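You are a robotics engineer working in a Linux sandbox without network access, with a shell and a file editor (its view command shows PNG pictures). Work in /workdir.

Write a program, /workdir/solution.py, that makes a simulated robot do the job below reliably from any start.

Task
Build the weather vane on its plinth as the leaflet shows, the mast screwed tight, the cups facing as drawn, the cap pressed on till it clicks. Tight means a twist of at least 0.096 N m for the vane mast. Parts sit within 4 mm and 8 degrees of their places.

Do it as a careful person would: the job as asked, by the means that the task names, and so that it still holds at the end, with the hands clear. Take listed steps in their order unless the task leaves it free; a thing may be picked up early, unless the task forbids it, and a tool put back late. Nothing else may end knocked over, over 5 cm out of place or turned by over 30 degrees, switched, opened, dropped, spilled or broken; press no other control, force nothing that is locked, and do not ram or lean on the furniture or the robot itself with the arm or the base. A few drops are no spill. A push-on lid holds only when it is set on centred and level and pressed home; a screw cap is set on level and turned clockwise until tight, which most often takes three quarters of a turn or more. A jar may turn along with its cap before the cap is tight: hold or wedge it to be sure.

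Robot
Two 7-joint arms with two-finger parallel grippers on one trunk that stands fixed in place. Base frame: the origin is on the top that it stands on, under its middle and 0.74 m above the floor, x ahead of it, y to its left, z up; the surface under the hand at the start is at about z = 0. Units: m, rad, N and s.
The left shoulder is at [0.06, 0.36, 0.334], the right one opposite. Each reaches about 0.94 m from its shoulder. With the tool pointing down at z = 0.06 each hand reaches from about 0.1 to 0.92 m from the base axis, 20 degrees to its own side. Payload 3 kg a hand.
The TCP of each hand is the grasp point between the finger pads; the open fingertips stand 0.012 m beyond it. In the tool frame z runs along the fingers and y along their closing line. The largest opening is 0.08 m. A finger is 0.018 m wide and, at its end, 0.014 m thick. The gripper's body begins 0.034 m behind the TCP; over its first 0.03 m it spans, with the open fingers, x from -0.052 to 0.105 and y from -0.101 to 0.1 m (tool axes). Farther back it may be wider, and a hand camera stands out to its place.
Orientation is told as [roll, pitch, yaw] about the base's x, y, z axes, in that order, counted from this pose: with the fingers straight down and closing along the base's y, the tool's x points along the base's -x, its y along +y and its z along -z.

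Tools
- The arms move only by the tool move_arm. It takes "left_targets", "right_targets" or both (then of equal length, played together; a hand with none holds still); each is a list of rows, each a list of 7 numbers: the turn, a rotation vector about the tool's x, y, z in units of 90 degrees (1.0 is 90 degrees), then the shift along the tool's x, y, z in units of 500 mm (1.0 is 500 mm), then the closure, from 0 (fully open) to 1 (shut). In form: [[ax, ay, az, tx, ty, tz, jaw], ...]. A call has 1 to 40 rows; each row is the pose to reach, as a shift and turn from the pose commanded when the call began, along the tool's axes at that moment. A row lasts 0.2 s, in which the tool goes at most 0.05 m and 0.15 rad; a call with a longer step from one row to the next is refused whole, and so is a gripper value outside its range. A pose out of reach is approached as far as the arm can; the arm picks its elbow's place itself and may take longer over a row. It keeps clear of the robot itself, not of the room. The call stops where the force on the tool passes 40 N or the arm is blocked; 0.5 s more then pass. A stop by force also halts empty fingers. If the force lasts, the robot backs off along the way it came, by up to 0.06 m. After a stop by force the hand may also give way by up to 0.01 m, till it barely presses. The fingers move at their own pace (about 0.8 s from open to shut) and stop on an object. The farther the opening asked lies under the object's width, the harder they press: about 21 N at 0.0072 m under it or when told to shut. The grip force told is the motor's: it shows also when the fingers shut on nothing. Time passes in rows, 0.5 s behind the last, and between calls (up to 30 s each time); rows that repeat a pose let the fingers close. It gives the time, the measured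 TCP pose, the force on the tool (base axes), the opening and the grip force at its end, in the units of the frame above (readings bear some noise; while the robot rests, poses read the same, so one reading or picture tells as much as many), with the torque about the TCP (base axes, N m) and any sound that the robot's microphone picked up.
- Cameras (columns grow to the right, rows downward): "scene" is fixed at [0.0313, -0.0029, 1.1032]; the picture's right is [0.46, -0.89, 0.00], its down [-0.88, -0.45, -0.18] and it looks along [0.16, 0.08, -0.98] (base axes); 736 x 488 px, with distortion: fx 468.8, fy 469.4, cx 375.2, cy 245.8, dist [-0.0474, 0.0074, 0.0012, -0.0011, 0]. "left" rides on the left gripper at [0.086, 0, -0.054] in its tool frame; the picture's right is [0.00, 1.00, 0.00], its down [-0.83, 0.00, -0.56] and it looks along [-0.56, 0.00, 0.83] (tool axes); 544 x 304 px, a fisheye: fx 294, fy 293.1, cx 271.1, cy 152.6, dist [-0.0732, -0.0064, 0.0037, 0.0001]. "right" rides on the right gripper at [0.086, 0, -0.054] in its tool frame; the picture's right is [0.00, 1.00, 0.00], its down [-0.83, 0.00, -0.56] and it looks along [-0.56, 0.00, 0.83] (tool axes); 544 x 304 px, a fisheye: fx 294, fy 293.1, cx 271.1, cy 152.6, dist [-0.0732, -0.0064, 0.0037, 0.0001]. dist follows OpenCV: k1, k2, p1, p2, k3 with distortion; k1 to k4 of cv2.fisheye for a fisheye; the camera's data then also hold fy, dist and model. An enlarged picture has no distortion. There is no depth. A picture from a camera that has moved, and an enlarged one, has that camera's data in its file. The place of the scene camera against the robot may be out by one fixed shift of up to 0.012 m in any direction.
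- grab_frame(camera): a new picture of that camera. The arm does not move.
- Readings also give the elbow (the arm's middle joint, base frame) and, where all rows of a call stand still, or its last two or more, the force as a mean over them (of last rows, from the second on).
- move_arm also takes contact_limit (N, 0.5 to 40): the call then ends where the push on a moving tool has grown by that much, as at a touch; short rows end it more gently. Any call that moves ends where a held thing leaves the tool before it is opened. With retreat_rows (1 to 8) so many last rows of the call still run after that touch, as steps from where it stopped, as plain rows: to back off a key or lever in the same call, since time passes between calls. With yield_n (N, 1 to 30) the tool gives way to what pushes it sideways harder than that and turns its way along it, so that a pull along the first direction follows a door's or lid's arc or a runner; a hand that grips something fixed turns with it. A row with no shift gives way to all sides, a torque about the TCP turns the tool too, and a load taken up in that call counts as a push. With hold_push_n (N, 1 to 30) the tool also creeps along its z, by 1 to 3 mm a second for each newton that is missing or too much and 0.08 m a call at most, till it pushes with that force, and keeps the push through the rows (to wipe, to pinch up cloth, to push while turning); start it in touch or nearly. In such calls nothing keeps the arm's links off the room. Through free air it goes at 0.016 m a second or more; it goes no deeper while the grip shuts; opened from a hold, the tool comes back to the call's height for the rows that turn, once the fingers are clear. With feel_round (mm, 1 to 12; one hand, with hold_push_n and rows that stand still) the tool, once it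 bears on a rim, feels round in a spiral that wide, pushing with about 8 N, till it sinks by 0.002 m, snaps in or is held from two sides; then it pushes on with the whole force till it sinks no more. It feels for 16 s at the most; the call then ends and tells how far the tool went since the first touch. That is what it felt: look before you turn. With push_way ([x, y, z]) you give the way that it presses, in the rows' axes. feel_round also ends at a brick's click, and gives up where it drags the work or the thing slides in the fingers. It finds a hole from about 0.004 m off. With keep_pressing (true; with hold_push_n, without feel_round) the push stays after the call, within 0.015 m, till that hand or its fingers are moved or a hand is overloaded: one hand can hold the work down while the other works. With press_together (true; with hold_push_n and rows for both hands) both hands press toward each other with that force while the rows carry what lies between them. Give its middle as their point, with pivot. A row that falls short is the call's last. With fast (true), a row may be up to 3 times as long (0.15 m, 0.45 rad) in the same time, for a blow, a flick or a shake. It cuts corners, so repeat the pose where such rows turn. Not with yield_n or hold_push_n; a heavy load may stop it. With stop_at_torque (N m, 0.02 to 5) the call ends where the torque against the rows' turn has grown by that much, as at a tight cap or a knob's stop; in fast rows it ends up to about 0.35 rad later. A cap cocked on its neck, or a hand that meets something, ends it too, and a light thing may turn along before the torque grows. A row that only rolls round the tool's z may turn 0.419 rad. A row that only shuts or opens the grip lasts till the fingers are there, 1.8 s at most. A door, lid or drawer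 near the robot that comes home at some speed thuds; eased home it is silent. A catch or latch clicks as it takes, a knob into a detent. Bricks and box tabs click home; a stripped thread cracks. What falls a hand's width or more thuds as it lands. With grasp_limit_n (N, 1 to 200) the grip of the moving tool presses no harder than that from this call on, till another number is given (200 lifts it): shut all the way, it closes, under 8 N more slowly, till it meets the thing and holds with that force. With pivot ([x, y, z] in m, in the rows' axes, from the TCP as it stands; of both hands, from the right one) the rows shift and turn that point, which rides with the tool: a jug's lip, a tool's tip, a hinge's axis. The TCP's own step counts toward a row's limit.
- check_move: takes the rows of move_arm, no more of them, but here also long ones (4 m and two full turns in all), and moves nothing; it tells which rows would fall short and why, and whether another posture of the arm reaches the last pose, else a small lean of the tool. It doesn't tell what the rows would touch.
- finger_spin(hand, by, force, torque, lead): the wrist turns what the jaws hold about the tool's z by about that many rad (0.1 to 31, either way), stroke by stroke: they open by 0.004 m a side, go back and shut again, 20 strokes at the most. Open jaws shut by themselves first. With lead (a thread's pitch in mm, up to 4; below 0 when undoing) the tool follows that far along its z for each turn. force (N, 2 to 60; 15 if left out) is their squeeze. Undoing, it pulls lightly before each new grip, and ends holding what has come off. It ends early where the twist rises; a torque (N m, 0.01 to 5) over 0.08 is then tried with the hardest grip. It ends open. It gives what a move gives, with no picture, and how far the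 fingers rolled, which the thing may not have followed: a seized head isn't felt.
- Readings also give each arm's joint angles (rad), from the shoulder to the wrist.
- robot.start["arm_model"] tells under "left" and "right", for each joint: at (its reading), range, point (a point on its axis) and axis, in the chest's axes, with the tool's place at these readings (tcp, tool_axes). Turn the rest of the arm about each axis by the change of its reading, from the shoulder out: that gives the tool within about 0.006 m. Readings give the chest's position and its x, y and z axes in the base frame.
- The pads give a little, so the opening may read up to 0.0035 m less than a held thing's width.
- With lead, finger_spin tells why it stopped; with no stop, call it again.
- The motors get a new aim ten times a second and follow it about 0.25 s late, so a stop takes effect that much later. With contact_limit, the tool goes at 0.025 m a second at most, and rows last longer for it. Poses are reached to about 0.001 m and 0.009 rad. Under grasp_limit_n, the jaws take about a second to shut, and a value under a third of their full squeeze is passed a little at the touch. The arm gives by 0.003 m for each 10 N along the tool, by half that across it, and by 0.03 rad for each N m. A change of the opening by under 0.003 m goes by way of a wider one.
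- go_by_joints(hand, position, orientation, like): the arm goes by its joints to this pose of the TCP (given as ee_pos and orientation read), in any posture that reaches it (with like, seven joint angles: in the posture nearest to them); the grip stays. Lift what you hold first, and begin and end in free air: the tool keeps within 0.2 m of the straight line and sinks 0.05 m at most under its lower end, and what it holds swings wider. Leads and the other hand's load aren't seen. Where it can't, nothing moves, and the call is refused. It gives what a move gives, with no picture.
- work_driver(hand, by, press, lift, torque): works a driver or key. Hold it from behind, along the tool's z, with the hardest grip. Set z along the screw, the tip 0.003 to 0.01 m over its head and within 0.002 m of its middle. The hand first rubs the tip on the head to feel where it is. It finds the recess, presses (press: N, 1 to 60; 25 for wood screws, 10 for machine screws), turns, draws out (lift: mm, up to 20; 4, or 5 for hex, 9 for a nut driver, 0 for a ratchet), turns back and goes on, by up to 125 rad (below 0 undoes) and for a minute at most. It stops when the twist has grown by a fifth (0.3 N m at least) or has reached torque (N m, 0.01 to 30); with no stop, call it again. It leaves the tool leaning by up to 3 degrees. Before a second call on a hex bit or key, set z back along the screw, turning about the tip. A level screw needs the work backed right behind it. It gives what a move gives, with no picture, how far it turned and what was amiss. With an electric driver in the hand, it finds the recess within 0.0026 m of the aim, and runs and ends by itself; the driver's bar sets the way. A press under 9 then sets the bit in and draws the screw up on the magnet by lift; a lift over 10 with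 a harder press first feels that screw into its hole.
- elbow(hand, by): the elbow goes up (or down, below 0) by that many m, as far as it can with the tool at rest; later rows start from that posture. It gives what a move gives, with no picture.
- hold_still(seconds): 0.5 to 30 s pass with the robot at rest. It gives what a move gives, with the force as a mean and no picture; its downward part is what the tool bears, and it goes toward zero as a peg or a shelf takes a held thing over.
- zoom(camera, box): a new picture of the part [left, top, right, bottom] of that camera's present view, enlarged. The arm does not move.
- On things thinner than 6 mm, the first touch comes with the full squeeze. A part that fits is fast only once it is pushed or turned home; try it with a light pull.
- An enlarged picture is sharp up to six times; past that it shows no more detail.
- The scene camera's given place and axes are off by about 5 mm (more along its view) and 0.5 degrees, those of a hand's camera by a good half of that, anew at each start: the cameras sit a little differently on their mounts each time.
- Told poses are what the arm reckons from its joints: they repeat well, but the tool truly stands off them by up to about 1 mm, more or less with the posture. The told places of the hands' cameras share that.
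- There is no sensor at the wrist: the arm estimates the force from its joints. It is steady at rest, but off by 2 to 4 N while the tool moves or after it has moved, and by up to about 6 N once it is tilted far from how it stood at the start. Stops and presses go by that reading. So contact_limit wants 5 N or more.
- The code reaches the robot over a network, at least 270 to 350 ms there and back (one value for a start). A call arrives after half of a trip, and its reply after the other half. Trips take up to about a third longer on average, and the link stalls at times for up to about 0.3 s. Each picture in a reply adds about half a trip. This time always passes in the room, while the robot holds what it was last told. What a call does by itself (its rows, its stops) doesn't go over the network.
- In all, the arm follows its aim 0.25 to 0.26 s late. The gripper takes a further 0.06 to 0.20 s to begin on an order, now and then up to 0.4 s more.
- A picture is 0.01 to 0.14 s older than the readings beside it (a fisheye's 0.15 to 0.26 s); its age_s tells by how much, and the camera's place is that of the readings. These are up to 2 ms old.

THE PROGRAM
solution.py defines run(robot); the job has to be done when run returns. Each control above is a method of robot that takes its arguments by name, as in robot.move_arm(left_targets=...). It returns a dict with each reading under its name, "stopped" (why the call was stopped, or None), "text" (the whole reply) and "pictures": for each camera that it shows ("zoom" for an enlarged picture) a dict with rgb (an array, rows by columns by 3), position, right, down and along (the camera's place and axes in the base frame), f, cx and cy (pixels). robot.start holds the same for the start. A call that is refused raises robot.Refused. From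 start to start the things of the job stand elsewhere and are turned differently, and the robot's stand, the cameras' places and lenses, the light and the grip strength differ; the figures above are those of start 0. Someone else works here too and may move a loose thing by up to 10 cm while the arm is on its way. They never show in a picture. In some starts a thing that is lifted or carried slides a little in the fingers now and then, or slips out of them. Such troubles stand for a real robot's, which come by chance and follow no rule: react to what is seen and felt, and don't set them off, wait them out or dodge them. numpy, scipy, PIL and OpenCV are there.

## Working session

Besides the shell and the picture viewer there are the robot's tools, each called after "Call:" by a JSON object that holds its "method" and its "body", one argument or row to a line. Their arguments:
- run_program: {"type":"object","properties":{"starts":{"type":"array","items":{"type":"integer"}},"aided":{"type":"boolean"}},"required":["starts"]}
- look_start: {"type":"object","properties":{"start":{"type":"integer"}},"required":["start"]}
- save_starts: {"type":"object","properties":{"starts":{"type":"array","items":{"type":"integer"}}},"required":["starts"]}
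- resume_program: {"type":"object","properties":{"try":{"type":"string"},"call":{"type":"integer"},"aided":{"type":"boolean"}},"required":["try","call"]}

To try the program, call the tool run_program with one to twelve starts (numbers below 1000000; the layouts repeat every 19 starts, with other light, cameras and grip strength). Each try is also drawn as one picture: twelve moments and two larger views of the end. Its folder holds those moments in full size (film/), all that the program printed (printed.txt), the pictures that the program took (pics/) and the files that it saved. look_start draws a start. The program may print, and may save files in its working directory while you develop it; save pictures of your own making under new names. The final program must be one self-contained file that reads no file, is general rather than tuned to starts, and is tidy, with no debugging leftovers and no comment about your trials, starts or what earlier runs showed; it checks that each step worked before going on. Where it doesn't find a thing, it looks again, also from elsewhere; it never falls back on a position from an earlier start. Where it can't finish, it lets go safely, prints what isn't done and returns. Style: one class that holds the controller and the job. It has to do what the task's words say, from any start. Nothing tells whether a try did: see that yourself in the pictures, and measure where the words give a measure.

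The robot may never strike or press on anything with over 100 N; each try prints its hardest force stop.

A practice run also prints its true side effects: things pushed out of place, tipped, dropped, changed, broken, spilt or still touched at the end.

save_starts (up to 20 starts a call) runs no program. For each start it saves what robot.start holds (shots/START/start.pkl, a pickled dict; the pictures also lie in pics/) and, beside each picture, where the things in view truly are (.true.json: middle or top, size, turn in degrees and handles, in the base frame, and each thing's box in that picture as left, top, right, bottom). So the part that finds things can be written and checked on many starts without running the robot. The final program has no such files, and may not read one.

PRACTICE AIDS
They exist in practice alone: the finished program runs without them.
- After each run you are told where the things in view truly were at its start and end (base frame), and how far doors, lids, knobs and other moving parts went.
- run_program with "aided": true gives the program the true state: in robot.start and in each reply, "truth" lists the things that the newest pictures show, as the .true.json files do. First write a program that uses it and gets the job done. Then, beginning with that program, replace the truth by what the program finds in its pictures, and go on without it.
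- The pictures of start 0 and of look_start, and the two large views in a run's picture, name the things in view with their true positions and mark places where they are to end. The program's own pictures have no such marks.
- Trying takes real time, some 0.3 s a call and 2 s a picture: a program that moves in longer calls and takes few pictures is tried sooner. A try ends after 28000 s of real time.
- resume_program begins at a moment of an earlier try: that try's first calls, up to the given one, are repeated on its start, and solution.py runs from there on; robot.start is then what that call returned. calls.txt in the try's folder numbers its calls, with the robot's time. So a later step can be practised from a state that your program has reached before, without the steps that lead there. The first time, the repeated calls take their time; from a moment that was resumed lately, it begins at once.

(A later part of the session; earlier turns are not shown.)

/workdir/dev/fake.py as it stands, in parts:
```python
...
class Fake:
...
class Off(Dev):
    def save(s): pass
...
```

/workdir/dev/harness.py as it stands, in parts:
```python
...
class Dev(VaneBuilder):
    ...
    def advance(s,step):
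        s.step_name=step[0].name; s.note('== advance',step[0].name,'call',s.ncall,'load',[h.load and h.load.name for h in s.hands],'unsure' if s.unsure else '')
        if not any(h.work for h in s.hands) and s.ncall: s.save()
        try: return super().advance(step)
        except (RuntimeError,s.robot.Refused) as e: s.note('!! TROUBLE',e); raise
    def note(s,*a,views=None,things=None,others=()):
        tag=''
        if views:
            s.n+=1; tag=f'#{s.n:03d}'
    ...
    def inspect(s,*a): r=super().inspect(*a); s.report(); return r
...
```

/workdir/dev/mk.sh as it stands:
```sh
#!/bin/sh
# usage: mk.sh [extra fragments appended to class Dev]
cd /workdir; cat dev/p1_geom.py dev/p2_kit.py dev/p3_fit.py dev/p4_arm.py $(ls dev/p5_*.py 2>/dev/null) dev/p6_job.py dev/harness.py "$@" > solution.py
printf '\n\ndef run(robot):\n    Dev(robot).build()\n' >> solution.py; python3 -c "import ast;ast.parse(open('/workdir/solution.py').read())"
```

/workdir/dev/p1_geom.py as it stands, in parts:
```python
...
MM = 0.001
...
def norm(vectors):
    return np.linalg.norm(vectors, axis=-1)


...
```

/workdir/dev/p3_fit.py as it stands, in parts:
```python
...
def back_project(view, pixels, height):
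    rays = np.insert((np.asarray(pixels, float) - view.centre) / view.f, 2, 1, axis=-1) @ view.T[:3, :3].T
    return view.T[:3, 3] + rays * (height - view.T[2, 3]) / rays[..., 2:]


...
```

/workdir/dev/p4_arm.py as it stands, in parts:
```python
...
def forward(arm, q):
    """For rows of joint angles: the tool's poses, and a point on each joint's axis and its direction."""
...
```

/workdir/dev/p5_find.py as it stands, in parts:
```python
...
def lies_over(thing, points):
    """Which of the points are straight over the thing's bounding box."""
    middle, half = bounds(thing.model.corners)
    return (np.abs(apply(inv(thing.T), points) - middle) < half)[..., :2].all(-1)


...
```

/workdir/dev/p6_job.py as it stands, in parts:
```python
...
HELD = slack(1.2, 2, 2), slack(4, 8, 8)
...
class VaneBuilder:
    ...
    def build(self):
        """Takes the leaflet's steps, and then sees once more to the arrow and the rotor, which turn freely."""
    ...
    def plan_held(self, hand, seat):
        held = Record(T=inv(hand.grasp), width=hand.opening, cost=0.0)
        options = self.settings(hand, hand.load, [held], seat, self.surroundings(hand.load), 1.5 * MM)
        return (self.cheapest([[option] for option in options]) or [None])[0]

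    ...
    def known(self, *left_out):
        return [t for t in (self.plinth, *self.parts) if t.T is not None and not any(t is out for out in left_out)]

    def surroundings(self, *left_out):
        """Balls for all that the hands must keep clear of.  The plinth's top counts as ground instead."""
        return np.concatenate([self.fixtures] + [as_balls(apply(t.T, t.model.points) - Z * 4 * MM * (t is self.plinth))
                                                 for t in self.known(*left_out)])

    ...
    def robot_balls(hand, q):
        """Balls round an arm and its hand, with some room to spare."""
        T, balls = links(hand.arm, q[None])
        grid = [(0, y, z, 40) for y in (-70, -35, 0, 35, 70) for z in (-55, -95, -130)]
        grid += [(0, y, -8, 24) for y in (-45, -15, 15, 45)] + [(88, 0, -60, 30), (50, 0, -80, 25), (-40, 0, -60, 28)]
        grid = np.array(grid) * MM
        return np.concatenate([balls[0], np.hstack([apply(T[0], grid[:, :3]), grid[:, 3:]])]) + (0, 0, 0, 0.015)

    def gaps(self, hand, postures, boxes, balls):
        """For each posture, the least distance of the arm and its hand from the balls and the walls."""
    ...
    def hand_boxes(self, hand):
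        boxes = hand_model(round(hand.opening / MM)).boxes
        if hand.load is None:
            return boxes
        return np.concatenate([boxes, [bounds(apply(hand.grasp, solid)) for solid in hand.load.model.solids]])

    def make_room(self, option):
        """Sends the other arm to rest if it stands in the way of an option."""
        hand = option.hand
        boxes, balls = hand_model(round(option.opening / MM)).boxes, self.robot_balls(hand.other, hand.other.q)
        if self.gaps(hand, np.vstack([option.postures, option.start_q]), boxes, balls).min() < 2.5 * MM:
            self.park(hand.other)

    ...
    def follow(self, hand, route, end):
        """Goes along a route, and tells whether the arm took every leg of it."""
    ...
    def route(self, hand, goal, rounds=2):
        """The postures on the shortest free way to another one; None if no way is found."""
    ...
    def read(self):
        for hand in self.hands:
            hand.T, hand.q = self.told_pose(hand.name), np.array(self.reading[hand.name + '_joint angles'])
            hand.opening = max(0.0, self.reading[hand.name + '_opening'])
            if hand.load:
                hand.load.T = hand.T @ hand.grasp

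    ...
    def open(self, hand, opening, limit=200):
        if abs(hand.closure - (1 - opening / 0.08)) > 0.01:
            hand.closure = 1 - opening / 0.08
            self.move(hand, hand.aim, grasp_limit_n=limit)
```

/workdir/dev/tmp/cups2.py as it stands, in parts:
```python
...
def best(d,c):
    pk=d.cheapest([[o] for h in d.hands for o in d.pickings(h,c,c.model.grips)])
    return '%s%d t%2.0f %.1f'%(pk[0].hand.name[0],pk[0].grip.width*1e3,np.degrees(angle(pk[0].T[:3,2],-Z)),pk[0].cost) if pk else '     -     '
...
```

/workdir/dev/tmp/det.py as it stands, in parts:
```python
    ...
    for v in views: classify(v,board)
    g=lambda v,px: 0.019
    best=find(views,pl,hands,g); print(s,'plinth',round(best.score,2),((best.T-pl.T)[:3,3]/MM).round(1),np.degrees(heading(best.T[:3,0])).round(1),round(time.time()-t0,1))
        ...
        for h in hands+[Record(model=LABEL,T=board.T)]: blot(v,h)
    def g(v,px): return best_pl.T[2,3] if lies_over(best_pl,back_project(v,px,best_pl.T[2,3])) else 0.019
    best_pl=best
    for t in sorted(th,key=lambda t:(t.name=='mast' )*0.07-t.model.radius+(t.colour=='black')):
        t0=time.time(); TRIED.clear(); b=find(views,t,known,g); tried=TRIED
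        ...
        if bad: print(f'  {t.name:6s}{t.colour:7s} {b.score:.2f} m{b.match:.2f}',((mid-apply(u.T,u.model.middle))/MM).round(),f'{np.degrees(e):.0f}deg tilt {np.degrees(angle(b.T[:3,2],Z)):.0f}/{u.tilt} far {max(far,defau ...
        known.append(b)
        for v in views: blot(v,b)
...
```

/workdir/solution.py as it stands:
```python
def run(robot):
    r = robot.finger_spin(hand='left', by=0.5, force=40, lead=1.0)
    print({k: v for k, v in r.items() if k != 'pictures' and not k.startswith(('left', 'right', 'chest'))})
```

```bash
cd /workdir && sh dev/mk.sh && (OMP_NUM_THREADS=1 timeout 550 python3 dev/fake.py 13 1 5 > /tmp/f1.txt 2>&1 & OMP_NUM_THREADS=1 timeout 550 python3 dev/fake.py 0 4 7 > /tmp/f2.txt 2>&1; wait); cat /tmp/f1.txt; grep -v "^  [a-z]" /tmp/f2.txt
```

```text
start 13
  cup   white  l w36 tilt 40 c3.6 ->board  tilt 40 c1.6 drop0 t24 j7 cpu17
  mast  wood   r w6 tilt 0 c0.1 ->plinth tilt 0 c0.1 drop0 t54 j12 cpu19
  mast  wood   r w6 tilt 0 c0.1   mast  wood   l w20 tilt 60 c1.5   cap   black  r w18 tilt 10 c0.4 ->board  tilt 10 c0.2 drop0 t137 j23 cpu25
  tile  red    l w6 tilt 40 c0.4 ->plinth tilt 40 c0.7 drop0 t166 j29 cpu29
  tile  green  l w6 tilt 40 c0.4 ->plinth tilt 40 c0.7 drop0 t203 j35 cpu33
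  tile  blue   l w6 tilt 40 c0.5 ->plinth tilt 40 c0.6 drop0 t236 j41 cpu35
  tile  yellow l w6 tilt 40 c0.4 ->plinth tilt 40 c0.7 drop0 t277 j50 cpu41
  bead  white  l w18 tilt 10 c0.6 ->mast   tilt 10 c1.7 drop64 t303 j54 cpu45
  shaft wood   l w24 tilt 10 c0.7 ->mast   tilt 10 c1.2 drop52 t338 j59 cpu48
  fin   blue   r w4 tilt 10 c1.3 ->shaft  tilt 10 c0.9 drop0 t368 j63 cpu50
  head  red    r w4 tilt 10 c0.5 ->shaft  tilt 10 c0.7 drop0 t405 j70 cpu53
  spacerblack  r w14 tilt 10 c0.1 ->mast   tilt 10 c0.4 drop8 t440 j76 cpu56
  cross wood   r w24 tilt 20 c0.2 ->mast   tilt 20 c0.1 drop0 t473 j81 cpu59
Trying again, as there is no free way for the arm.
Trying again, as there is no free way for the arm.
Trying again, as there is no free way for the arm.
  cup   white  l w36 tilt 15 c0.9 ->cross  tilt 15 c0.4 drop0 t537 j97 cpu114
  cup   white  l w36 tilt 0 c1.1 ->cross  tilt 0 c0.2 drop0 t567 j101 cpu118
  cup   red    l w36 tilt 15 c0.4 ->cross  tilt 15 c0.2 drop0 t600 j106 cpu120
  cup   white  r w36 tilt 60 c4.3 ->board  tilt 60 c2.4 drop0 t632 j112 cpu127
  cup   white  l w36 tilt 0 c0.9 ->cross  tilt 0 c0.1 drop0 t661 j118 cpu128
  cap   black  r w18 tilt 0 c0.3 ->mast   tilt 0 c0.4 drop0 t698 j125 cpu132
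  cap   black  r w0 tilt 0 c0.1 The weather vane is built.
END 13 t749 cpu134 j 132
start 1
  cup   white  r w33 tilt 50 c1.3 ->board  tilt 50 c0.8 drop0 t17 j4 cpu14
  cup   white  r w36 tilt 62 c1.0 ->board  tilt 62 c1.5 drop0 t40 j7 cpu17
  cup   red    r w36 tilt 30 c0.4 ->board  tilt 30 c0.4 drop0 t66 j11 cpu19
  mast  wood   r w6 tilt 0 c0.1 ->plinth tilt 0 c0.2 drop0 t88 j14 cpu22
  mast  wood   r w6 tilt 0 c0.1   mast  wood   r w20 tilt 70 c0.9   cap   black  r w18 tilt 10 c0.4 ->board  tilt 10 c0.2 drop0 t170 j24 cpu30
  tile  red    l w6 tilt 40 c0.4 ->plinth tilt 40 c0.9 drop0 t197 j28 cpu32
  tile  green  l w6 tilt 40 c0.4 ->plinth tilt 40 c0.7 drop0 t237 j36 cpu36
  tile  blue   r w6 tilt 40 c1.1 ->plinth tilt 40 c0.7 drop0 t271 j42 cpu38
  tile  yellow r w6 tilt 40 c0.4 ->plinth tilt 40 c0.7 drop0 t310 j49 cpu40
  bead  white  l w18 tilt 10 c0.4 ->mast   tilt 10 c1.8 drop64 t342 j55 cpu42
  shaft wood   r w24 tilt 10 c0.5 ->mast   tilt 10 c1.2 drop52 t384 j62 cpu45
  fin   blue   l w4 tilt 10 c0.6 ->shaft  tilt 10 c0.1 drop0 t416 j67 cpu47
  head  red    r w4 tilt 10 c0.2 ->shaft  tilt 10 c1.5 drop0 t452 j74 cpu49
  spacerblack  r w14 tilt 10 c0.2 ->mast   tilt 10 c0.4 drop8 t488 j80 cpu52
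  cross wood   r w24 tilt 20 c0.2 ->mast   tilt 20 c0.1 drop0 t525 j86 cpu54
  cup   white  l w33 tilt 30 c2.0 ->cross  tilt 30 c1.5 drop0 t561 j92 cpu56
  cup   white  r w33 tilt 10 c1.0 ->cross  tilt 10 c0.2 drop0 t594 j97 cpu57
  cup   white  r w33 tilt 40 c1.0 ->cross  tilt 40 c0.4 drop0 t626 j102 cpu58
  cup   red    r w36 tilt 15 c0.4 ->cross  tilt 15 c0.2 drop0 t657 j108 cpu60
  cap   black  r w18 tilt 10 c0.2 ->mast   tilt 10 c0.4 drop0 t687 j114 cpu62
  cap   black  r w0 tilt 0 c0.1 The weather vane is built.
END 1 t734 cpu63 j 120
start 5
  cup   white  r w33 tilt 40 c1.6 ->board  tilt 40 c0.4 drop0 t18 j4 cpu10
  cap   black  r w18 tilt 10 c1.1 ->board  tilt 10 c0.7 drop0 t50 j10 cpu15
  mast  wood   r w6 tilt 0 c0.1 ->plinth tilt 0 c0.1 drop0 t73 j13 cpu17
  mast  wood   l w6 tilt 0 c0.1   mast  wood   l w20 tilt 60 c1.6   tile  red    l w6 tilt 50 c0.6 ->plinth tilt 50 c0.5 drop0 t165 j28 cpu23
  tile  green  l w6 tilt 40 c0.4 ->plinth tilt 40 c0.7 drop0 t201 j34 cpu28
  tile  blue   l w6 tilt 40 c0.5 ->plinth tilt 40 c0.6 drop0 t236 j42 cpu31
  tile  yellow l w6 tilt 40 c0.4 ->plinth tilt 40 c0.7 drop0 t277 j50 cpu35
  bead  white  l w18 tilt 10 c0.6 ->mast   tilt 10 c1.7 drop64 t304 j54 cpu37
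  shaft wood   l w24 tilt 10 c0.7 ->mast   tilt 10 c1.2 drop52 t337 j59 cpu39
  fin   blue   r w4 tilt 10 c1.3 ->shaft  tilt 10 c0.9 drop0 t367 j62 cpu41
  head  red    r w4 tilt 10 c0.5 ->shaft  tilt 10 c0.7 drop0 t403 j70 cpu43
  spacerblack  r w14 tilt 10 c0.1 ->mast   tilt 10 c0.4 drop8 t435 j76 cpu48
  cross wood   r w24 tilt 20 c0.2 ->mast   tilt 20 c0.1 drop0 t471 j82 cpu52
  cup   white  l w36 tilt 0 c0.4 ->cross  tilt 0 c0.1 drop0 t510 j90 cpu56
  cup   white  l w36 tilt 0 c0.7 ->cross  tilt 0 c0.1 drop0 t541 j95 cpu57
  cup   white  r w36 tilt 30 c1.1 ->cross  tilt 62 c1.0 drop0 t576 j102 cpu60
  cup   red    l w36 tilt 30 c1.2 ->cross  tilt 30 c0.5 drop0 t620 j109 cpu63
  cap   black  r w18 tilt 10 c0.3 ->mast   tilt 10 c0.5 drop0 t656 j116 cpu66
  cap   black  r w0 tilt 0 c0.1 The weather vane is built.
END 5 t709 cpu68 j 123
start 0
END 0 t687 cpu60 j 112
start 4
END 4 t645 cpu57 j 111
start 7
END 7 t656 cpu71 j 109
```

```bash
cd /workdir && cat > dev/tmp/d5.py <<'E'
import sys
sys.argv=['x']
exec(open('/workdir/dev/fake.py').read().split("if __name__")[0])
os.chdir('/tmp')
class D(Off):
    def travel(s,hand,T,q):
        try: return super().travel(hand,T,q)
        except RuntimeError:
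            boxes=s.hand_boxes(hand); ends=np.array([hand.q,q])
            print('FAIL',hand.name,hand.T[:3,3].round(3),T[:3,3].round(3),hand.q.round(2),q.round(2),'other',hand.other.T[:3,3].round(3),norm(hand.other.q-hand.other.rest_q))
            print(s.gaps(hand,ends,boxes,s.surroundings(hand.load)),s.gaps(hand,ends,boxes,s.robot_balls(hand.other,hand.other.q)))
            s.last_clock=1; s.save=lambda:None; del s.save; Dev.save(s)
            raise SystemExit
d=D(Fake(13)); d.c0=time.process_time(); d.build()
E
OMP_NUM_THREADS=1 python3 dev/tmp/d5.py | tail -4; tail -12 /tmp/log.txt
```

```text
  spacerblack  r w14 tilt 10 c0.1 ->mast   tilt 10 c0.4 drop8 t440 j76 cpu50
  cross wood   r w24 tilt 20 c0.2 ->mast   tilt 20 c0.1 drop0 t473 j81 cpu53
FAIL right [0.32  0.01  0.283] [ 0.216 -0.111  0.092] [ 0.94 -0.02 -0.    2.19  0.05  1.33  0.13] [ 1.49  0.08 -0.01  2.94 -1.61  1.04 -0.14] other [0.36 0.38 0.52] 0.0
[0.03       0.00690582] [0.03 0.03]
 475.1  watcher left dist 0.33 way -159 down 35
 477.1     213 move r [0.30573, -0.00427, 0.26532] [0.0, 0.34907, 0.7854] F [0.0, 0.0, 0.0] op 0.024 0.0    
 479.5     214 move r [0.30573, -0.00427, 0.25582] [0.0, 0.34907, 0.7854] F [0.0, 0.0, 0.0] op 0.024 0.0    
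 484.5     215 move r [0.30573, -0.00427, 0.22632] [0.0, 0.34907, 0.7854] F [0.0, 0.0, 0.0] op 0.024 0.0 {'contact_limit': 10}   
 485.7     216 move r [0.30573, -0.00427, 0.22632] [0.0, 0.34907, 0.7854] F [0.0, 0.0, 0.0] op 0.036000000000000004 0.0    
 487.7     217 move r [0.32024, 0.01024, 0.2827] [0.0, 0.34907, 0.7854] F [0.0, 0.0, 0.0] op 0.036000000000000004 0.0    
 487.7  == advance cross call 217 load [None, None] 
 487.7  == advance cup call 217 load [None, None] 
 487.7  option white cup right to None w33 tilt60 cost2.6 drop0 at [ 268. -111.   62.]
 488.9     218 move r [0.32024, 0.01024, 0.2827] [0.0, 0.34907, 0.7854] F [0.0, 0.0, 0.0] op 0.051000000000000004 0.0    
 490.6     219 go_b l [0.48778, 0.06232, 0.43677] [-0.26882, -0.63218, -2.55166] F [0.0, 0.0, 0.0] op 0.08 0.1  dq 0.00  
 494.6     220 go_b l [0.36, 0.38, 0.52] [0.0, 0.25, 0.0] F [0.0, 0.0, 0.0] op 0.08 0.1  dq 0.00  
```

```bash
cd /workdir && cat dev/tmp/ovdata.py && python3 - <<'E'
s=open('/workdir/dev/tmp/det.py').read()
s=s.replace("g=lambda v,px: 0.019","g=lambda p: 0.019").replace("def g(v,px): return best_pl.T[2,3] if lies_over(best_pl,back_project(v,px,best_pl.T[2,3])) else 0.019","def g(p): return best_pl.T[2,3] if lies_over(best_pl,p) else 0.019")
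s=s.replace("best_pl=best\n","best_pl=best; best.model=pl.model\n").replace("known.append(b)","b.model=t.model; known.append(b)")
open('/workdir/dev/tmp/det.py','w').write(s)
E
(OMP_NUM_THREADS=1 timeout 550 python3 dev/tmp/det.py 0 1 4 > /tmp/f1.txt 2>&1 & OMP_NUM_THREADS=1 timeout 550 python3 dev/tmp/det.py 5 12 15 > /tmp/f2.txt 2>&1; wait); cat /tmp/f1.txt /tmp/f2.txt
```

```text
exec(open('/workdir/dev/dims.py').read()); exec(open('/workdir/dev/p2_kit.py').read())
import re
_h=open('/workdir/dev/harness.py').read(); exec(_h[_h.index('NAMES='):_h.index('def overlay')])
CAL=pickle.load(open('/workdir/dev/tmp/he2.pkl','rb')); R0=np.diag([-1.,1.,-1.])
def ov(s):
    out=[];hands=[]
    for h in('left','right'):
        vs=[load(f'/workdir/runs/007_start{s}/{h}_ov{i}.pkl',CAL[s,h]) for i in range(3)]; r=vs[0].raw['readings']
        hands.append(Record(model=hand_model(80),T=pose(r[h+'_ee_pos'],Rotation.from_euler('xyz',r[h+'_orientation']).as_matrix()@R0))); out.append(vs)
    tr=json.load(open(f'/workdir/shots/{s}/pics/000_scene.true.json')); tr=tr if isinstance(tr,list) else tr['things']
    th=[from_truth(t) for t in tr if t['name'] in NAMES]; [t for t in th if t.name=='cup'][0].colour='red'
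    yc=[t for t in th if t.name=='mast'][0].T[1,3]+0.14
    return out,hands,th,Record(name='plinth',colour='brown',model=KIT['plinth'],T=pose([0.305,yc-0.005,0.0435]))
def sil(v,t,solids=None):
    m=np.zeros(v.rgb.shape[:2],np.uint8)
    for s in solids or t.model.solids: cv2.fillConvexPoly(m,cv2.convexHull(project(v,apply(t.T,s)).clip(-9999,9999).round().astype(np.int32)),1)
    return m>0
0 plinth 0.47 [-0.6 -1.   0.8] 0.0 2.6
1 plinth 0.5 [ 1.3  0.3 -0.2] -0.1 2.8
4 plinth 0.52 [-0.9 -0.7  0.4] 0.1 2.1
  cup   white   0.53 m0.98 [-1.  1.  5.] 75deg tilt 73/69 far 0.00 near 0.49 t5.9
  spacerblack   0.47 m0.69 [-1.  0. -0.] 0deg tilt 0/0 far 0.28 near 0.23 t2.7
5 plinth 0.53 [-0.   0.6 -0.2] -0.1 2.2
12 plinth 0.54 [ 1.1 -0.3 -1.1] -0.1 2.0
15 plinth 0.54 [-0.1  0.5  0.8] -0.1 2.2
  cap   black   0.61 m0.86 [1. 1. 0.] 0deg tilt 0/0 far 0.28 near 0.56 t2.7
```

```bash
cd /workdir && cat > dev/inj.py <<'E'
    # ---- drop injection (practice only)
    P={'mast':0.0,'tile':0.35,'bead':0.35,'shaft':0.15,'fin':0.6,'head':0.6,'spacer':0.35,'cross':0.15,'cup':0.4,'cap':0.5}
    def deliver(s,hand,due):
        part=hand.load
        if not hasattr(s,'irnd'): s.irnd=np.random.default_rng(int(abs(s.robot.start['left_ee_pos'][0])*1e4)+SEED)
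        if due and not part.spot and not getattr(part,'rolled',False):
            part.rolled=True
            if s.irnd.random()<s.P[part.name]:
                s.inspect(hand,part,HELD); o=s.plan_held(hand,part.seat)
                if o:
                    s.make_room(o); route=s.route(hand,o.start_q,4)
                    if route:
                        way=np.vstack([hand.q,route]); f=s.irnd.uniform(0.1,1)*len(route); k=int(f)
                        q=way[k]+(f-k)*(way[k+1]-way[k])
                        s.follow(hand,[*route[:k],q],forward(hand.arm,q[None])[0][0])
                        s.note('## INJECT drop',part.colour,part.name,(part.T[:3,3]/MM).round())
                        s.open(hand,hand.opening+0.012); s.open(hand,0)
        super().deliver(hand,due)
    def take_step(s,step):
        try: super().take_step(step)
        except (RuntimeError,s.robot.Refused) as e:
            s.note('## STEP FAILED',step[0].name,e)
            if step[0].name not in('tile','fin','head','cup') or any(h.load for h in s.hands): raise
            lost=[p for p in step if not p.built]; s.parts=[p for p in s.parts if not any(p is l for l in lost)]
            step[:]=[p for p in step if p.built] or step
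SEED=0
E
python3 - <<'E'
s=open('/workdir/dev/harness.py').read()
s=s.replace("""        except (RuntimeError,s.robot.Refused) as e: s.note('!! TROUBLE',e); raise
""","""        except (RuntimeError,s.robot.Refused) as e: s.note('!! TROUBLE',e); raise
        except Exception as e:
            import traceback; s.note('!! CRASH',traceback.format_exc()); raise
""")
open('/workdir/dev/harness.py','w').write(s)
E
sh dev/mk.sh dev/inj.py
```

```text
(no output)
```

Call:
{"method": "run_program", "body": {
  "starts": [2,3,8,9],
  "aided": true
}}

```text
start 2: the program ran to its end; ended at 1888 s after 613 calls; force stops 0; side effects: none; picture: runs/015_start2/film.png
truly, at the start (base frame, m): north tile middle [0.245, 0.315, 0.044], turned 0.0 degrees; east tile middle [0.245, 0.215, 0.044], turned 0.0 degrees; south tile middle [0.245, 0.365, 0.044], turned 0.0 degrees; west tile middle [0.245, 0.265, 0.044], turned 0.0 degrees; bearing bead middle [0.47, 0.12, 0.026], turned -90.0 degrees; arrow shaft middle [0.455, 0.305, 0.029], turned -90.0 degrees; arrow head middle [0.36, 0.223, 0.041], turned -90.0 degrees; tail fin middle [0.36, 0.365, 0.044], turned -90.0 degrees; spacer tube middle [0.47, 0.055, 0.04], turned -90.0 degrees; rotor cross middle [0.405, -0.245, 0.03], turned -45.0 degrees; wind cup middle [0.216, -0.284, 0.047], turned 38.0 degrees; wind cup middle [0.201, 0.005, 0.047], turned 158.0 degrees; wind cup middle [0.28, 0.155, 0.047], turned -54.0 degrees; wind cup middle [0.232, -0.36, 0.047], turned 88.0 degrees; vane mast middle [0.47, -0.09, 0.115], turned -90.0 degrees; spindle cap middle [0.47, -0.015, 0.028], turned -90.0 degrees
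truly, at the end (base frame, m): north tile middle [0.358, 0.044, 0.056], turned -91.0 degrees; east tile middle [0.304, -0.008, 0.056], turned -1.0 degrees; south tile middle [0.252, 0.045, 0.056], turned -91.0 degrees; west tile middle [0.306, 0.098, 0.056], turned -1.0 degrees; bearing bead middle [0.333, 0.047, 0.05], turned -142.0 degrees; arrow shaft middle [0.455, 0.305, 0.029], turned -90.0 degrees; arrow head middle [0.36, 0.223, 0.041], turned -90.0 degrees; tail fin middle [0.36, 0.365, 0.044], turned -90.0 degrees; spacer tube middle [0.47, 0.055, 0.04], turned -90.0 degrees; rotor cross middle [0.405, -0.245, 0.03], turned -45.0 degrees; wind cup middle [0.216, -0.284, 0.047], turned 38.0 degrees; wind cup middle [0.337, -0.318, 0.033], turned -120.0 degrees; wind cup middle [0.305, -0.205, 0.047], turned 4.0 degrees; wind cup middle [0.437, -0.324, 0.047], turned 177.0 degrees; vane mast middle [0.305, 0.045, 0.14], turned -60.0 degrees; spindle cap middle [0.466, -0.165, 0.028], turned -27.0 degrees
Trying again, as the cup did not stay where it was put.
Trying again, as the bead slipped out of the fingers.
Trying again, as a part is not to be seen.
Trying again, as a part is not to be seen.
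Trying again, as a part is not to be seen.
Trying again, as a part is not to be seen.
Trying again, as a part is not to be seen.
Trying again, as a part is not to be seen.
Trying again, as a part is not to be seen.
Trying again, as a part is not to be seen.
Trying again, as a part is not to be seen.
Stopped, as a part is not to be seen.
Not done: bead, shaft, fin, head, spacer, cross, cup, cap.

start 3: the program ran to its end; ended at 2960 s after 1015 calls; force stops 0; side effects: none; picture: runs/015_start3/film.png
truly, at the start (base frame, m): north tile middle [0.245, 0.265, 0.044], turned 0.0 degrees; east tile middle [0.245, 0.165, 0.044], turned 0.0 degrees; south tile middle [0.245, 0.315, 0.044], turned 0.0 degrees; west tile middle [0.245, 0.215, 0.044], turned 0.0 degrees; bearing bead middle [0.47, 0.07, 0.026], turned -90.0 degrees; arrow shaft middle [0.455, 0.255, 0.029], turned -90.0 degrees; arrow head middle [0.36, 0.173, 0.041], turned -90.0 degrees; tail fin middle [0.36, 0.315, 0.044], turned -90.0 degrees; spacer tube middle [0.47, 0.005, 0.04], turned -90.0 degrees; rotor cross middle [0.405, -0.295, 0.03], turned -45.0 degrees; wind cup middle [0.426, -0.115, 0.047], turned 89.0 degrees; wind cup middle [0.417, 0.014, 0.047], turned -42.0 degrees; wind cup middle [0.206, -0.235, 0.047], turned -79.0 degrees; wind cup middle [0.217, -0.406, 0.047], turned 170.0 degrees; vane mast middle [0.47, -0.14, 0.115], turned -90.0 degrees; spindle cap middle [0.47, -0.065, 0.028], turned -90.0 degrees
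truly, at the end (base frame, m): north tile middle [0.408, -0.032, 0.022], turned -103.0 degrees; east tile middle [0.526, -0.055, 0.04], turned 2.0 degrees; south tile middle [0.252, -0.004, 0.056], turned 90.0 degrees; west tile middle [0.39, 0.215, 0.039], turned 161.0 degrees; bearing bead middle [0.305, -0.005, 0.135], turned -121.0 degrees; arrow shaft middle [0.305, -0.004, 0.152], turned 90.0 degrees; arrow head middle [0.304, -0.096, 0.171], turned -91.0 degrees; tail fin middle [0.305, 0.085, 0.171], turned -90.0 degrees; spacer tube middle [0.364, -0.028, 0.049], turned -169.0 degrees; rotor cross middle [0.405, -0.295, 0.03], turned -45.0 degrees; wind cup middle [0.477, -0.364, 0.047], turned -116.0 degrees; wind cup middle [0.405, 0.305, 0.047], turned 65.0 degrees; wind cup middle [0.206, -0.235, 0.047], turned -79.0 degrees; wind cup middle [0.217, -0.406, 0.047], turned 170.0 degrees; vane mast middle [0.305, -0.005, 0.14], turned -60.0 degrees; spindle cap middle [0.475, -0.204, 0.028], turned -93.0 degrees
Trying again, as the tile slipped out of the fingers.
Trying again, as the tile slipped out of the fingers.
Trying again, as the tile is not to be seen at its seat.
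Trying again, as the tile is not to be seen at its seat.
Trying again, as the tile slipped out of the fingers.
Trying again, as the fingers missed the tile.
Trying again, as the fingers missed the tile.
Trying again, as the fingers missed the tile.
Trying again, as the fingers missed the tile.
Trying again, as the fingers missed the tile.
Trying again, as the fingers missed the tile.
Trying again, as the fingers missed the tile.
Trying again, as the fingers missed the tile.
Trying again, as the tile slipped out of the fingers.
Trying again, as the tile is not where it was.
Trying again, as the tile is not where it was.
Trying again, as the head slipped out of the fingers.
Trying again, as the spacer slipped out of the fingers.
Trying again, as no part of it can be reached.
Trying again, as no part of it can be reached.
Trying again, as no part of it can be reached.
Trying again, as no part of it can be reached.
Trying again, as no part of it can be reached.
Trying again, as no part of it can be reached.
Trying again, as no part of it can be reached.
Trying again, as no part of it can be reached.
Trying again, as no part of it can be reached.
Stopped, as no part of it can be reached.
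Not done: spacer, cross, cup, cap, fin, head.

start 8: the program ran to its end; ended at 1575 s after 571 calls; force stops 0; side effects: none; picture: runs/015_start8/film.png
truly, at the start (base frame, m): north tile middle [0.245, 0.265, 0.044], turned 0.0 degrees; east tile middle [0.245, 0.165, 0.044], turned 0.0 degrees; south tile middle [0.245, 0.315, 0.044], turned 0.0 degrees; west tile middle [0.245, 0.215, 0.044], turned 0.0 degrees; bearing bead middle [0.47, 0.07, 0.026], turned -90.0 degrees; arrow shaft middle [0.455, 0.255, 0.029], turned -90.0 degrees; arrow head middle [0.36, 0.173, 0.041], turned -90.0 degrees; tail fin middle [0.36, 0.315, 0.044], turned -90.0 degrees; spacer tube middle [0.47, 0.005, 0.04], turned -90.0 degrees; rotor cross middle [0.405, -0.295, 0.03], turned -45.0 degrees; wind cup middle [0.209, -0.126, 0.047], turned 38.0 degrees; wind cup middle [0.421, 0.008, 0.047], turned -35.0 degrees; wind cup middle [0.416, -0.08, 0.047], turned 114.0 degrees; wind cup middle [0.209, -0.274, 0.047], turned -50.0 degrees; vane mast middle [0.47, -0.14, 0.115], turned -90.0 degrees; spindle cap middle [0.47, -0.065, 0.028], turned -90.0 degrees
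truly, at the end (base frame, m): north tile middle [0.358, -0.005, 0.056], turned -90.0 degrees; east tile middle [0.305, -0.058, 0.056], turned 0.0 degrees; south tile middle [0.252, -0.005, 0.056], turned -90.0 degrees; west tile middle [0.305, 0.048, 0.056], turned 0.0 degrees; bearing bead middle [0.525, 0.122, 0.012], turned 155.0 degrees; arrow shaft middle [0.455, 0.255, 0.029], turned -90.0 degrees; arrow head middle [0.36, 0.173, 0.041], turned -90.0 degrees; tail fin middle [0.36, 0.315, 0.044], turned -90.0 degrees; spacer tube middle [0.47, 0.005, 0.04], turned -90.0 degrees; rotor cross middle [0.405, -0.295, 0.03], turned -45.0 degrees; wind cup middle [0.454, -0.224, 0.047], turned -4.0 degrees; wind cup middle [0.295, -0.355, 0.047], turned -141.0 degrees; wind cup middle [0.416, -0.08, 0.047], turned 114.0 degrees; wind cup middle [0.209, -0.274, 0.047], turned -50.0 degrees; vane mast middle [0.305, -0.005, 0.14], turned -60.0 degrees; spindle cap middle [0.314, -0.255, 0.028], turned -99.0 degrees
Trying again, as the bead slipped out of the fingers.
Trying again, as a part is not to be seen.
Trying again, as a part is not to be seen.
Trying again, as a part is not to be seen.
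Trying again, as a part is not to be seen.
Trying again, as a part is not to be seen.
Trying again, as a part is not to be seen.
Trying again, as a part is not to be seen.
Trying again, as a part is not to be seen.
Trying again, as a part is not to be seen.
Stopped, as a part is not to be seen.
Not done: bead, shaft, fin, head, spacer, cross, cup, cap.

start 9: the program ran to its end; ended at 1123 s after 589 calls; force stops 0; side effects: none; picture: runs/015_start9/film.png
truly, at the start (base frame, m): north tile middle [0.245, 0.215, 0.044], turned 0.0 degrees; east tile middle [0.245, 0.115, 0.044], turned 0.0 degrees; south tile middle [0.245, 0.265, 0.044], turned 0.0 degrees; west tile middle [0.245, 0.165, 0.044], turned 0.0 degrees; bearing bead middle [0.47, 0.02, 0.026], turned -90.0 degrees; arrow shaft middle [0.455, 0.205, 0.029], turned -90.0 degrees; arrow head middle [0.36, 0.123, 0.041], turned -90.0 degrees; tail fin middle [0.36, 0.265, 0.044], turned -90.0 degrees; spacer tube middle [0.47, -0.045, 0.04], turned -90.0 degrees; rotor cross middle [0.405, -0.345, 0.03], turned -45.0 degrees; wind cup middle [0.245, -0.35, 0.048], turned -90.0 degrees; wind cup middle [0.349, -0.183, 0.047], turned 3.0 degrees; wind cup middle [0.207, -0.044, 0.047], turned 83.0 degrees; wind cup middle [0.208, -0.448, 0.047], turned 45.0 degrees; vane mast middle [0.47, -0.19, 0.115], turned -90.0 degrees; spindle cap middle [0.47, -0.115, 0.028], turned -90.0 degrees
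truly, at the end (base frame, m): north tile middle [0.358, -0.055, 0.056], turned -90.0 degrees; east tile middle [0.311, -0.108, 0.063], turned 3.0 degrees; south tile middle [0.253, -0.055, 0.056], turned -90.0 degrees; west tile middle [0.306, -0.002, 0.056], turned 0.0 degrees; bearing bead middle [0.306, -0.055, 0.135], turned -110.0 degrees; arrow shaft middle [0.305, -0.055, 0.153], turned -91.0 degrees; arrow head middle [0.381, 0.104, 0.04], turned -89.0 degrees; tail fin middle [0.306, 0.035, 0.168], turned -90.0 degrees; spacer tube middle [0.47, -0.045, 0.04], turned -90.0 degrees; rotor cross middle [0.405, -0.345, 0.03], turned -45.0 degrees; wind cup middle [0.245, -0.35, 0.048], turned -90.0 degrees; wind cup middle [0.349, -0.183, 0.047], turned 2.0 degrees; wind cup middle [0.476, -0.424, 0.033], turned 174.0 degrees; wind cup middle [0.208, -0.448, 0.047], turned 45.0 degrees; vane mast middle [0.305, -0.055, 0.14], turned -90.0 degrees; spindle cap middle [0.476, -0.266, 0.028], turned -10.0 degrees
Trying again, as the cup is not where it was.
Trying again, as the tile slipped out of the fingers.
Trying again, as no part of it can be reached.
Trying again, as the tile does not sit right.
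Trying again, as the bead slipped out of the fingers.
Trying again, as the head slipped out of the fingers.
Trying again, as there is no free way for the arm.
Trying again, as there is no free way for the arm.
Trying again, as there is no free way for the arm.
Trying again, as there is no free way for the arm.
Trying again, as there is no free way for the arm.
Trying again, as there is no free way for the arm.
Trying again, as there is no free way for the arm.
Trying again, as there is no free way for the arm.
Trying again, as there is no free way for the arm.
Trying again, as there is no free way for the arm.
Trying again, as there is no free way for the arm.
Trying again, as there is no free way for the arm.
Trying again, as there is no free way for the arm.
Trying again, as there is no free way for the arm.
Trying again, as there is no free way for the arm.
Trying again, as there is no free way for the arm.
Trying again, as there is no free way for the arm.
Trying again, as there is no free way for the arm.
Trying again, as there is no free way for the arm.
Trying again, as there is no free way for the arm.
Trying again, as there is no free way for the arm.
Stopped, as there is no free way for the arm.
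Not done: spacer, cross, cup, cap, fin.
```

```bash
cd /workdir; cat dev/lg.py dev/lm.py; grep -n "TROUBLE\|INJECT\|FAILED\|CRASH" runs/015_start2/log.txt | head -20; python3 dev/lm.py 015_start2 "== advance" "TROUBLE" | cut -c1-200 | head -60
```

```text
import sys,re
# lg.py run t0 t1 [pattern]
f=sys.argv[1]; t0=float(sys.argv[2]) if len(sys.argv)>2 else 0; t1=float(sys.argv[3]) if len(sys.argv)>3 else 1e9; pat=sys.argv[4] if len(sys.argv)>4 else '.'
for l in open(f'/workdir/runs/{f}/log.txt'):
    try: t=float(l.split()[0])
    except Exception: continue
    if t0<=t<=t1 and re.search(pat,l):
        l=re.sub(r'\s+',' ',l).replace(', ',' ').replace('[ ','[').replace(' ]',']').replace("{'contact_limit': ",'CL').replace('(the readings are from after the stop); the commanded pose is now the measured one','')
        print(re.sub(r'(?<![\d])0\.(?=\d)','.',l).strip()[:200])
import sys,re
# lm.py run from-pattern to-pattern : compact log between two 'advance' marks
f,a,b=sys.argv[1:4]; skip=sys.argv[4] if len(sys.argv)>4 else 'go_b'; on=False
for l in open(f'/workdir/runs/{f}/log.txt'):
    if not on and re.search(a,l): on=True
    elif on and re.search(b,l): break
    if on and not re.search(skip,l):
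        l=re.sub(r'\s+',' ',l).replace(', ',' ').replace('[ ','[').replace(' ]',']').replace("{'contact_limit': ",'CL')
        l=re.sub(r'stopped in row.*','STOP',l)
        m=re.match(r' ?([\d.]+) (\d+) move (.) \[(.*?)\] \[.*?\] F (\[.*?\]) op ([\d.]+) [\d.-]+(.*)',l)
        if m: l=f"{m[2]} mv{m[3]} {' '.join('%.1f'%(float(x)*1e3) for x in m[4].split())} F{m[5]} o{float(m[6])*1e3:.1f}{m[7]}"
        else: l=re.sub(r'^ ?[\d.]+ (?=#|M |watcher|option)','',l).replace('| err ','e').replace('true ','T')
        print(re.sub(r'(?<![\d])0\.(?=\d)','.',l).strip()[:150])
64: 131.4  !! TROUBLE the cup did not stay where it was put
337: 736.5  ## INJECT drop white bead [332.  48. 253.]
340: 739.4  !! TROUBLE the bead slipped out of the fingers
365: 831.9  !! TROUBLE a part is not to be seen
389: 953.1  !! TROUBLE a part is not to be seen
413:1070.3  !! TROUBLE a part is not to be seen
437:1177.7  !! TROUBLE a part is not to be seen
461:1290.2  !! TROUBLE a part is not to be seen
485:1399.7  !! TROUBLE a part is not to be seen
509:1511.7  !! TROUBLE a part is not to be seen
533:1622.2  !! TROUBLE a part is not to be seen
557:1734.2  !! TROUBLE a part is not to be seen
581:1854.3  !! TROUBLE a part is not to be seen
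582:1854.3  ## STEP FAILED bead a part is not to be seen
.0 == advance mast call 0 load [None None] unsure
5.0 cal left True [4.4 -0. -5.8] [.05 -.06 .32]
5.0 cal right True [1.3 -.2 -1.8] [.35 -.12 -.12]
#001 survey 12 free 1162
44.1 S brown plinth [305.3 44.9 35.4] y.2 t.0
44.1 S wood mast [471.2 -90.8 113.9] y-.1 t.1 e[1.2 -.8 -1.1] Ty-90 t0
44.1 S red tile [244. 316.1 41.1] y.4 t.1 e[-1. 1.1 -2.9] Ty0 t0
44.1 S green tile [246.5 265.3 41.] y179.6 t.0 e[1.5 .3 -3.] Ty0 t0
44.1 S blue tile [243.9 366.7 40.9] y179.4 t.1 e[-1.1 1.7 -3.1] Ty0 t0
44.1 S yellow tile [246.5 213.9 42.7] y.4 t2.9 e[1.5 -1.1 -1.3] Ty0 t0
44.1 S white bead [470.4 120.2 24.9] y-.1 t.0 e[.4 .2 -1.1] Ty-90 t0
44.1 S wood shaft [455. 306.1 28.] y90.4 t.3 e[-0. 1.1 -1.] Ty-90 t0
44.1 S blue fin [360. 366.3 41.7] y-89.8 t.2 e[-0. 1.3 -2.3] Ty-90 t0
44.1 S red head [360.9 223.9 38.3] y-90.7 t.1 e[.9 .9 -2.7] Ty-90 t0
44.1 S black spacer [471.4 55.2 37.9] y.5 t.1 e[1.4 .2 -2.1] Ty-90 t0
44.1 S wood cross [406.8 -245.9 28.6] y45.0 t.1 e[1.8 -.9 -1.4] Ty-45 t0
44.1 S white cup [279.8 154.6 46.5] y-142.8 t.4 e[-.2 -.4 -.5] Ty-144 t0
44.1 S white cup [199.3 6.1 47.6] y67.4 t17.7 e[-1.7 1.1 .6] Ty68 t0
44.1 S white cup [232.3 -359.3 51.5] y-2.4 t2.6 e[.3 .7 4.5] Ty-2 t0
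44.1 S red cup [217.1 -285.1 45.7] y-52.5 t.4 e[1.1 -1.1 -1.3] Ty-52 t0
44.1 S black cap [470.2 -15.2 26.9] y.0 t.0 e[.2 -.2 -1.1] Ty-90 t0
44.1 == advance mast call 20 load [None None]
option white cup left to None w33 tilt20 cost.9 drop0 at [283. 150. 69.]
21 mvl 406.7 326.4 364.8 F[1.2 -.1 1.2] o51.0 cpu 145.3
#002 M cup rest m.85 [279.7 155. 48.8] y-144.0 t.2 d2.3/1 e[-.3 0. 1.8] Ty-144 t0
24 mvl 283.1 150.9 71.5 F[1.8 1.5 .7] o51.0
25 mvl 283.1 150.8 71.6 F[1.9 1.9 .8] o31.7
26 mvl 283.6 150.6 121.2 F[1.9 2.1 -.4] o31.7
87.6 == advance mast call 26 load ['cup' None]
#003 M cup held m.77 [280.3 155.6 98.6] y-143.2 t1.3 d.8/1 e[-.7 .6 2.6] Ty-144 t0
option white cup left to board w32 tilt20 cost.7 drop0 at [312. -205. 68.]
#004 M cup held m.92 [305.5 -205.7 89.2] y-86.6 t1.4 d.6/2 e[-.5 -.7 2.2] Ty-86 t1
31 mvl 312.2 -204.8 80.0 F[.4 .1 1.7] o31.7
32 mvl 312.1 -204.9 71.7 F[.1 .0 1.6] o31.7 CL8} STOP
33 mvl 311.3 -204.9 71.5 F[.3 .5 .5] o43.7
34 mvl 331.8 -203.0 127.7 F[.0 -.7 -.4] o43.7
#005 M cup rest m.99 [305.3 -204.9 48.5] y-85.5 t.0 d3.5/0 e[.3 .1 1.5] Ty-86 t0
101.9 == advance mast call 35 load [None None]
option white cup left to None w36 tilt18 cost1.1 drop0 at [200. -1. 57.]
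36 mvl 331.7 -203.1 127.6 F[-.1 -.9 -.1] o53.8
#006 M cup rest m.89 [199.7 6.5 48.4] y67.7 t17.7 d1.0/0 e[-1.3 1.5 1.4] Ty68 t0
39 mvl 199.8 -.3 57.2 F[1.1 .7 .9] o53.8
40 mvl 199.7 -.3 57.3 F[1.1 .2 1.0] o33.7
41 mvl 199.7 -.0 107.3 F[1.5 1.3 .6] o33.7
116.0 == advance mast call 41 load ['cup' None]
#007 M cup held m.83 [199.5 6.5 98.5] y68.1 t17.9 d.4/0 e[-1.5 .5 1.5] Ty68 t0
option white cup left to board w34 tilt0 cost1.1 drop0 at [342. -315. 54.]
#008 M cup held m.88 [335.7 -315.3 90.4] y-178.0 t.2 d.6/0 e[-.3 -2.3 1.4] Ty-178 t18
46 mvl 343.1 -314.4 65.4 F[.7 .0 1.0] o33.7
47 mvl 343.4 -315.2 56.6 F[.4 .7 2.0] o33.7 CL8} STOP
48 mvl 343.4 -315.3 56.6 F[.6 .7 1.3] o45.7
49 mvl 343.0 -314.6 116.1 F[.8 .2 .1] o45.7
#009 M cup rest m.44W [336.6 -315. 45.1] y-177.9 t.0 d.0/0 e[-.4 3. 12.1] Ty-210 t69
```

```bash
cd /workdir && sed -n 337,366p runs/015_start2/log.txt | cut -c1-170 | grep -v "go_b\|   S \(wood\|black\|blue\|red h\)"; ls runs/015_start2/v*.jpg | tail -12 | head -3; sed -n '/INJECT/,$p' runs/015_start8/log.txt | grep "survey" | head -3
```

```text
 736.5  ## INJECT drop white bead [332.  48. 253.]
 737.9     287 move l [0.3324, 0.0478, 0.2686] [0.0, 0.159, -0.904] F [3.1, 1.1, 0.6] op 0.029 0.1    heard: thud
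 739.4     288 move l [0.3324, 0.0478, 0.2686] [0.0, 0.159, -0.904] F [3.1, 1.1, 0.4] op 0.0 30.2   
 739.4  !! TROUBLE the bead slipped out of the fingers
 739.4  == advance bead call 288 load [None, None] unsure
 741.2     289 move l [0.3324, 0.0478, 0.2685] [0.0, 0.159, -0.904] F [3.0, 0.9, 0.4] op 0.08 0.0   
 831.9 #059 survey 24 free 1189
 831.9     S brown plinth [304.9  45.4  36.4] y-0.6 t0.1 
 831.9     S MISSING white bead
 831.9     S white cup [ 306.4 -206.7   45.6] y-85.4 t0.0 | err [ 1.4 -1.7 -1.4] true y-86 t0
 831.9     S white cup [ 436.8 -326.3   46.5] y85.9 t0.1 | err [-0.2 -2.3 -0.5] true y87 t0
 831.9     S white cup [ 334.6 -326.5   32. ] y175.8 t16.8 | err [-2.4 -8.5 -1. ] true y-210 t69
 831.9     S red cup [ 215.7 -285.5   46.2] y-52.3 t0.5 | err [-0.3 -1.5 -0.8] true y-52 t0
 831.9  == advance bead call 321 load [None, None] 
 831.9  !! TROUBLE a part is not to be seen
 831.9  == advance bead call 321 load [None, None] unsure
runs/015_start2/v057.jpg
runs/015_start2/v058.jpg
runs/015_start2/v059.jpg
 663.6 #054 survey 24 free 1194
 767.2 #055 survey 24 free 1186
 854.5 #056 survey 24 free 1187
```

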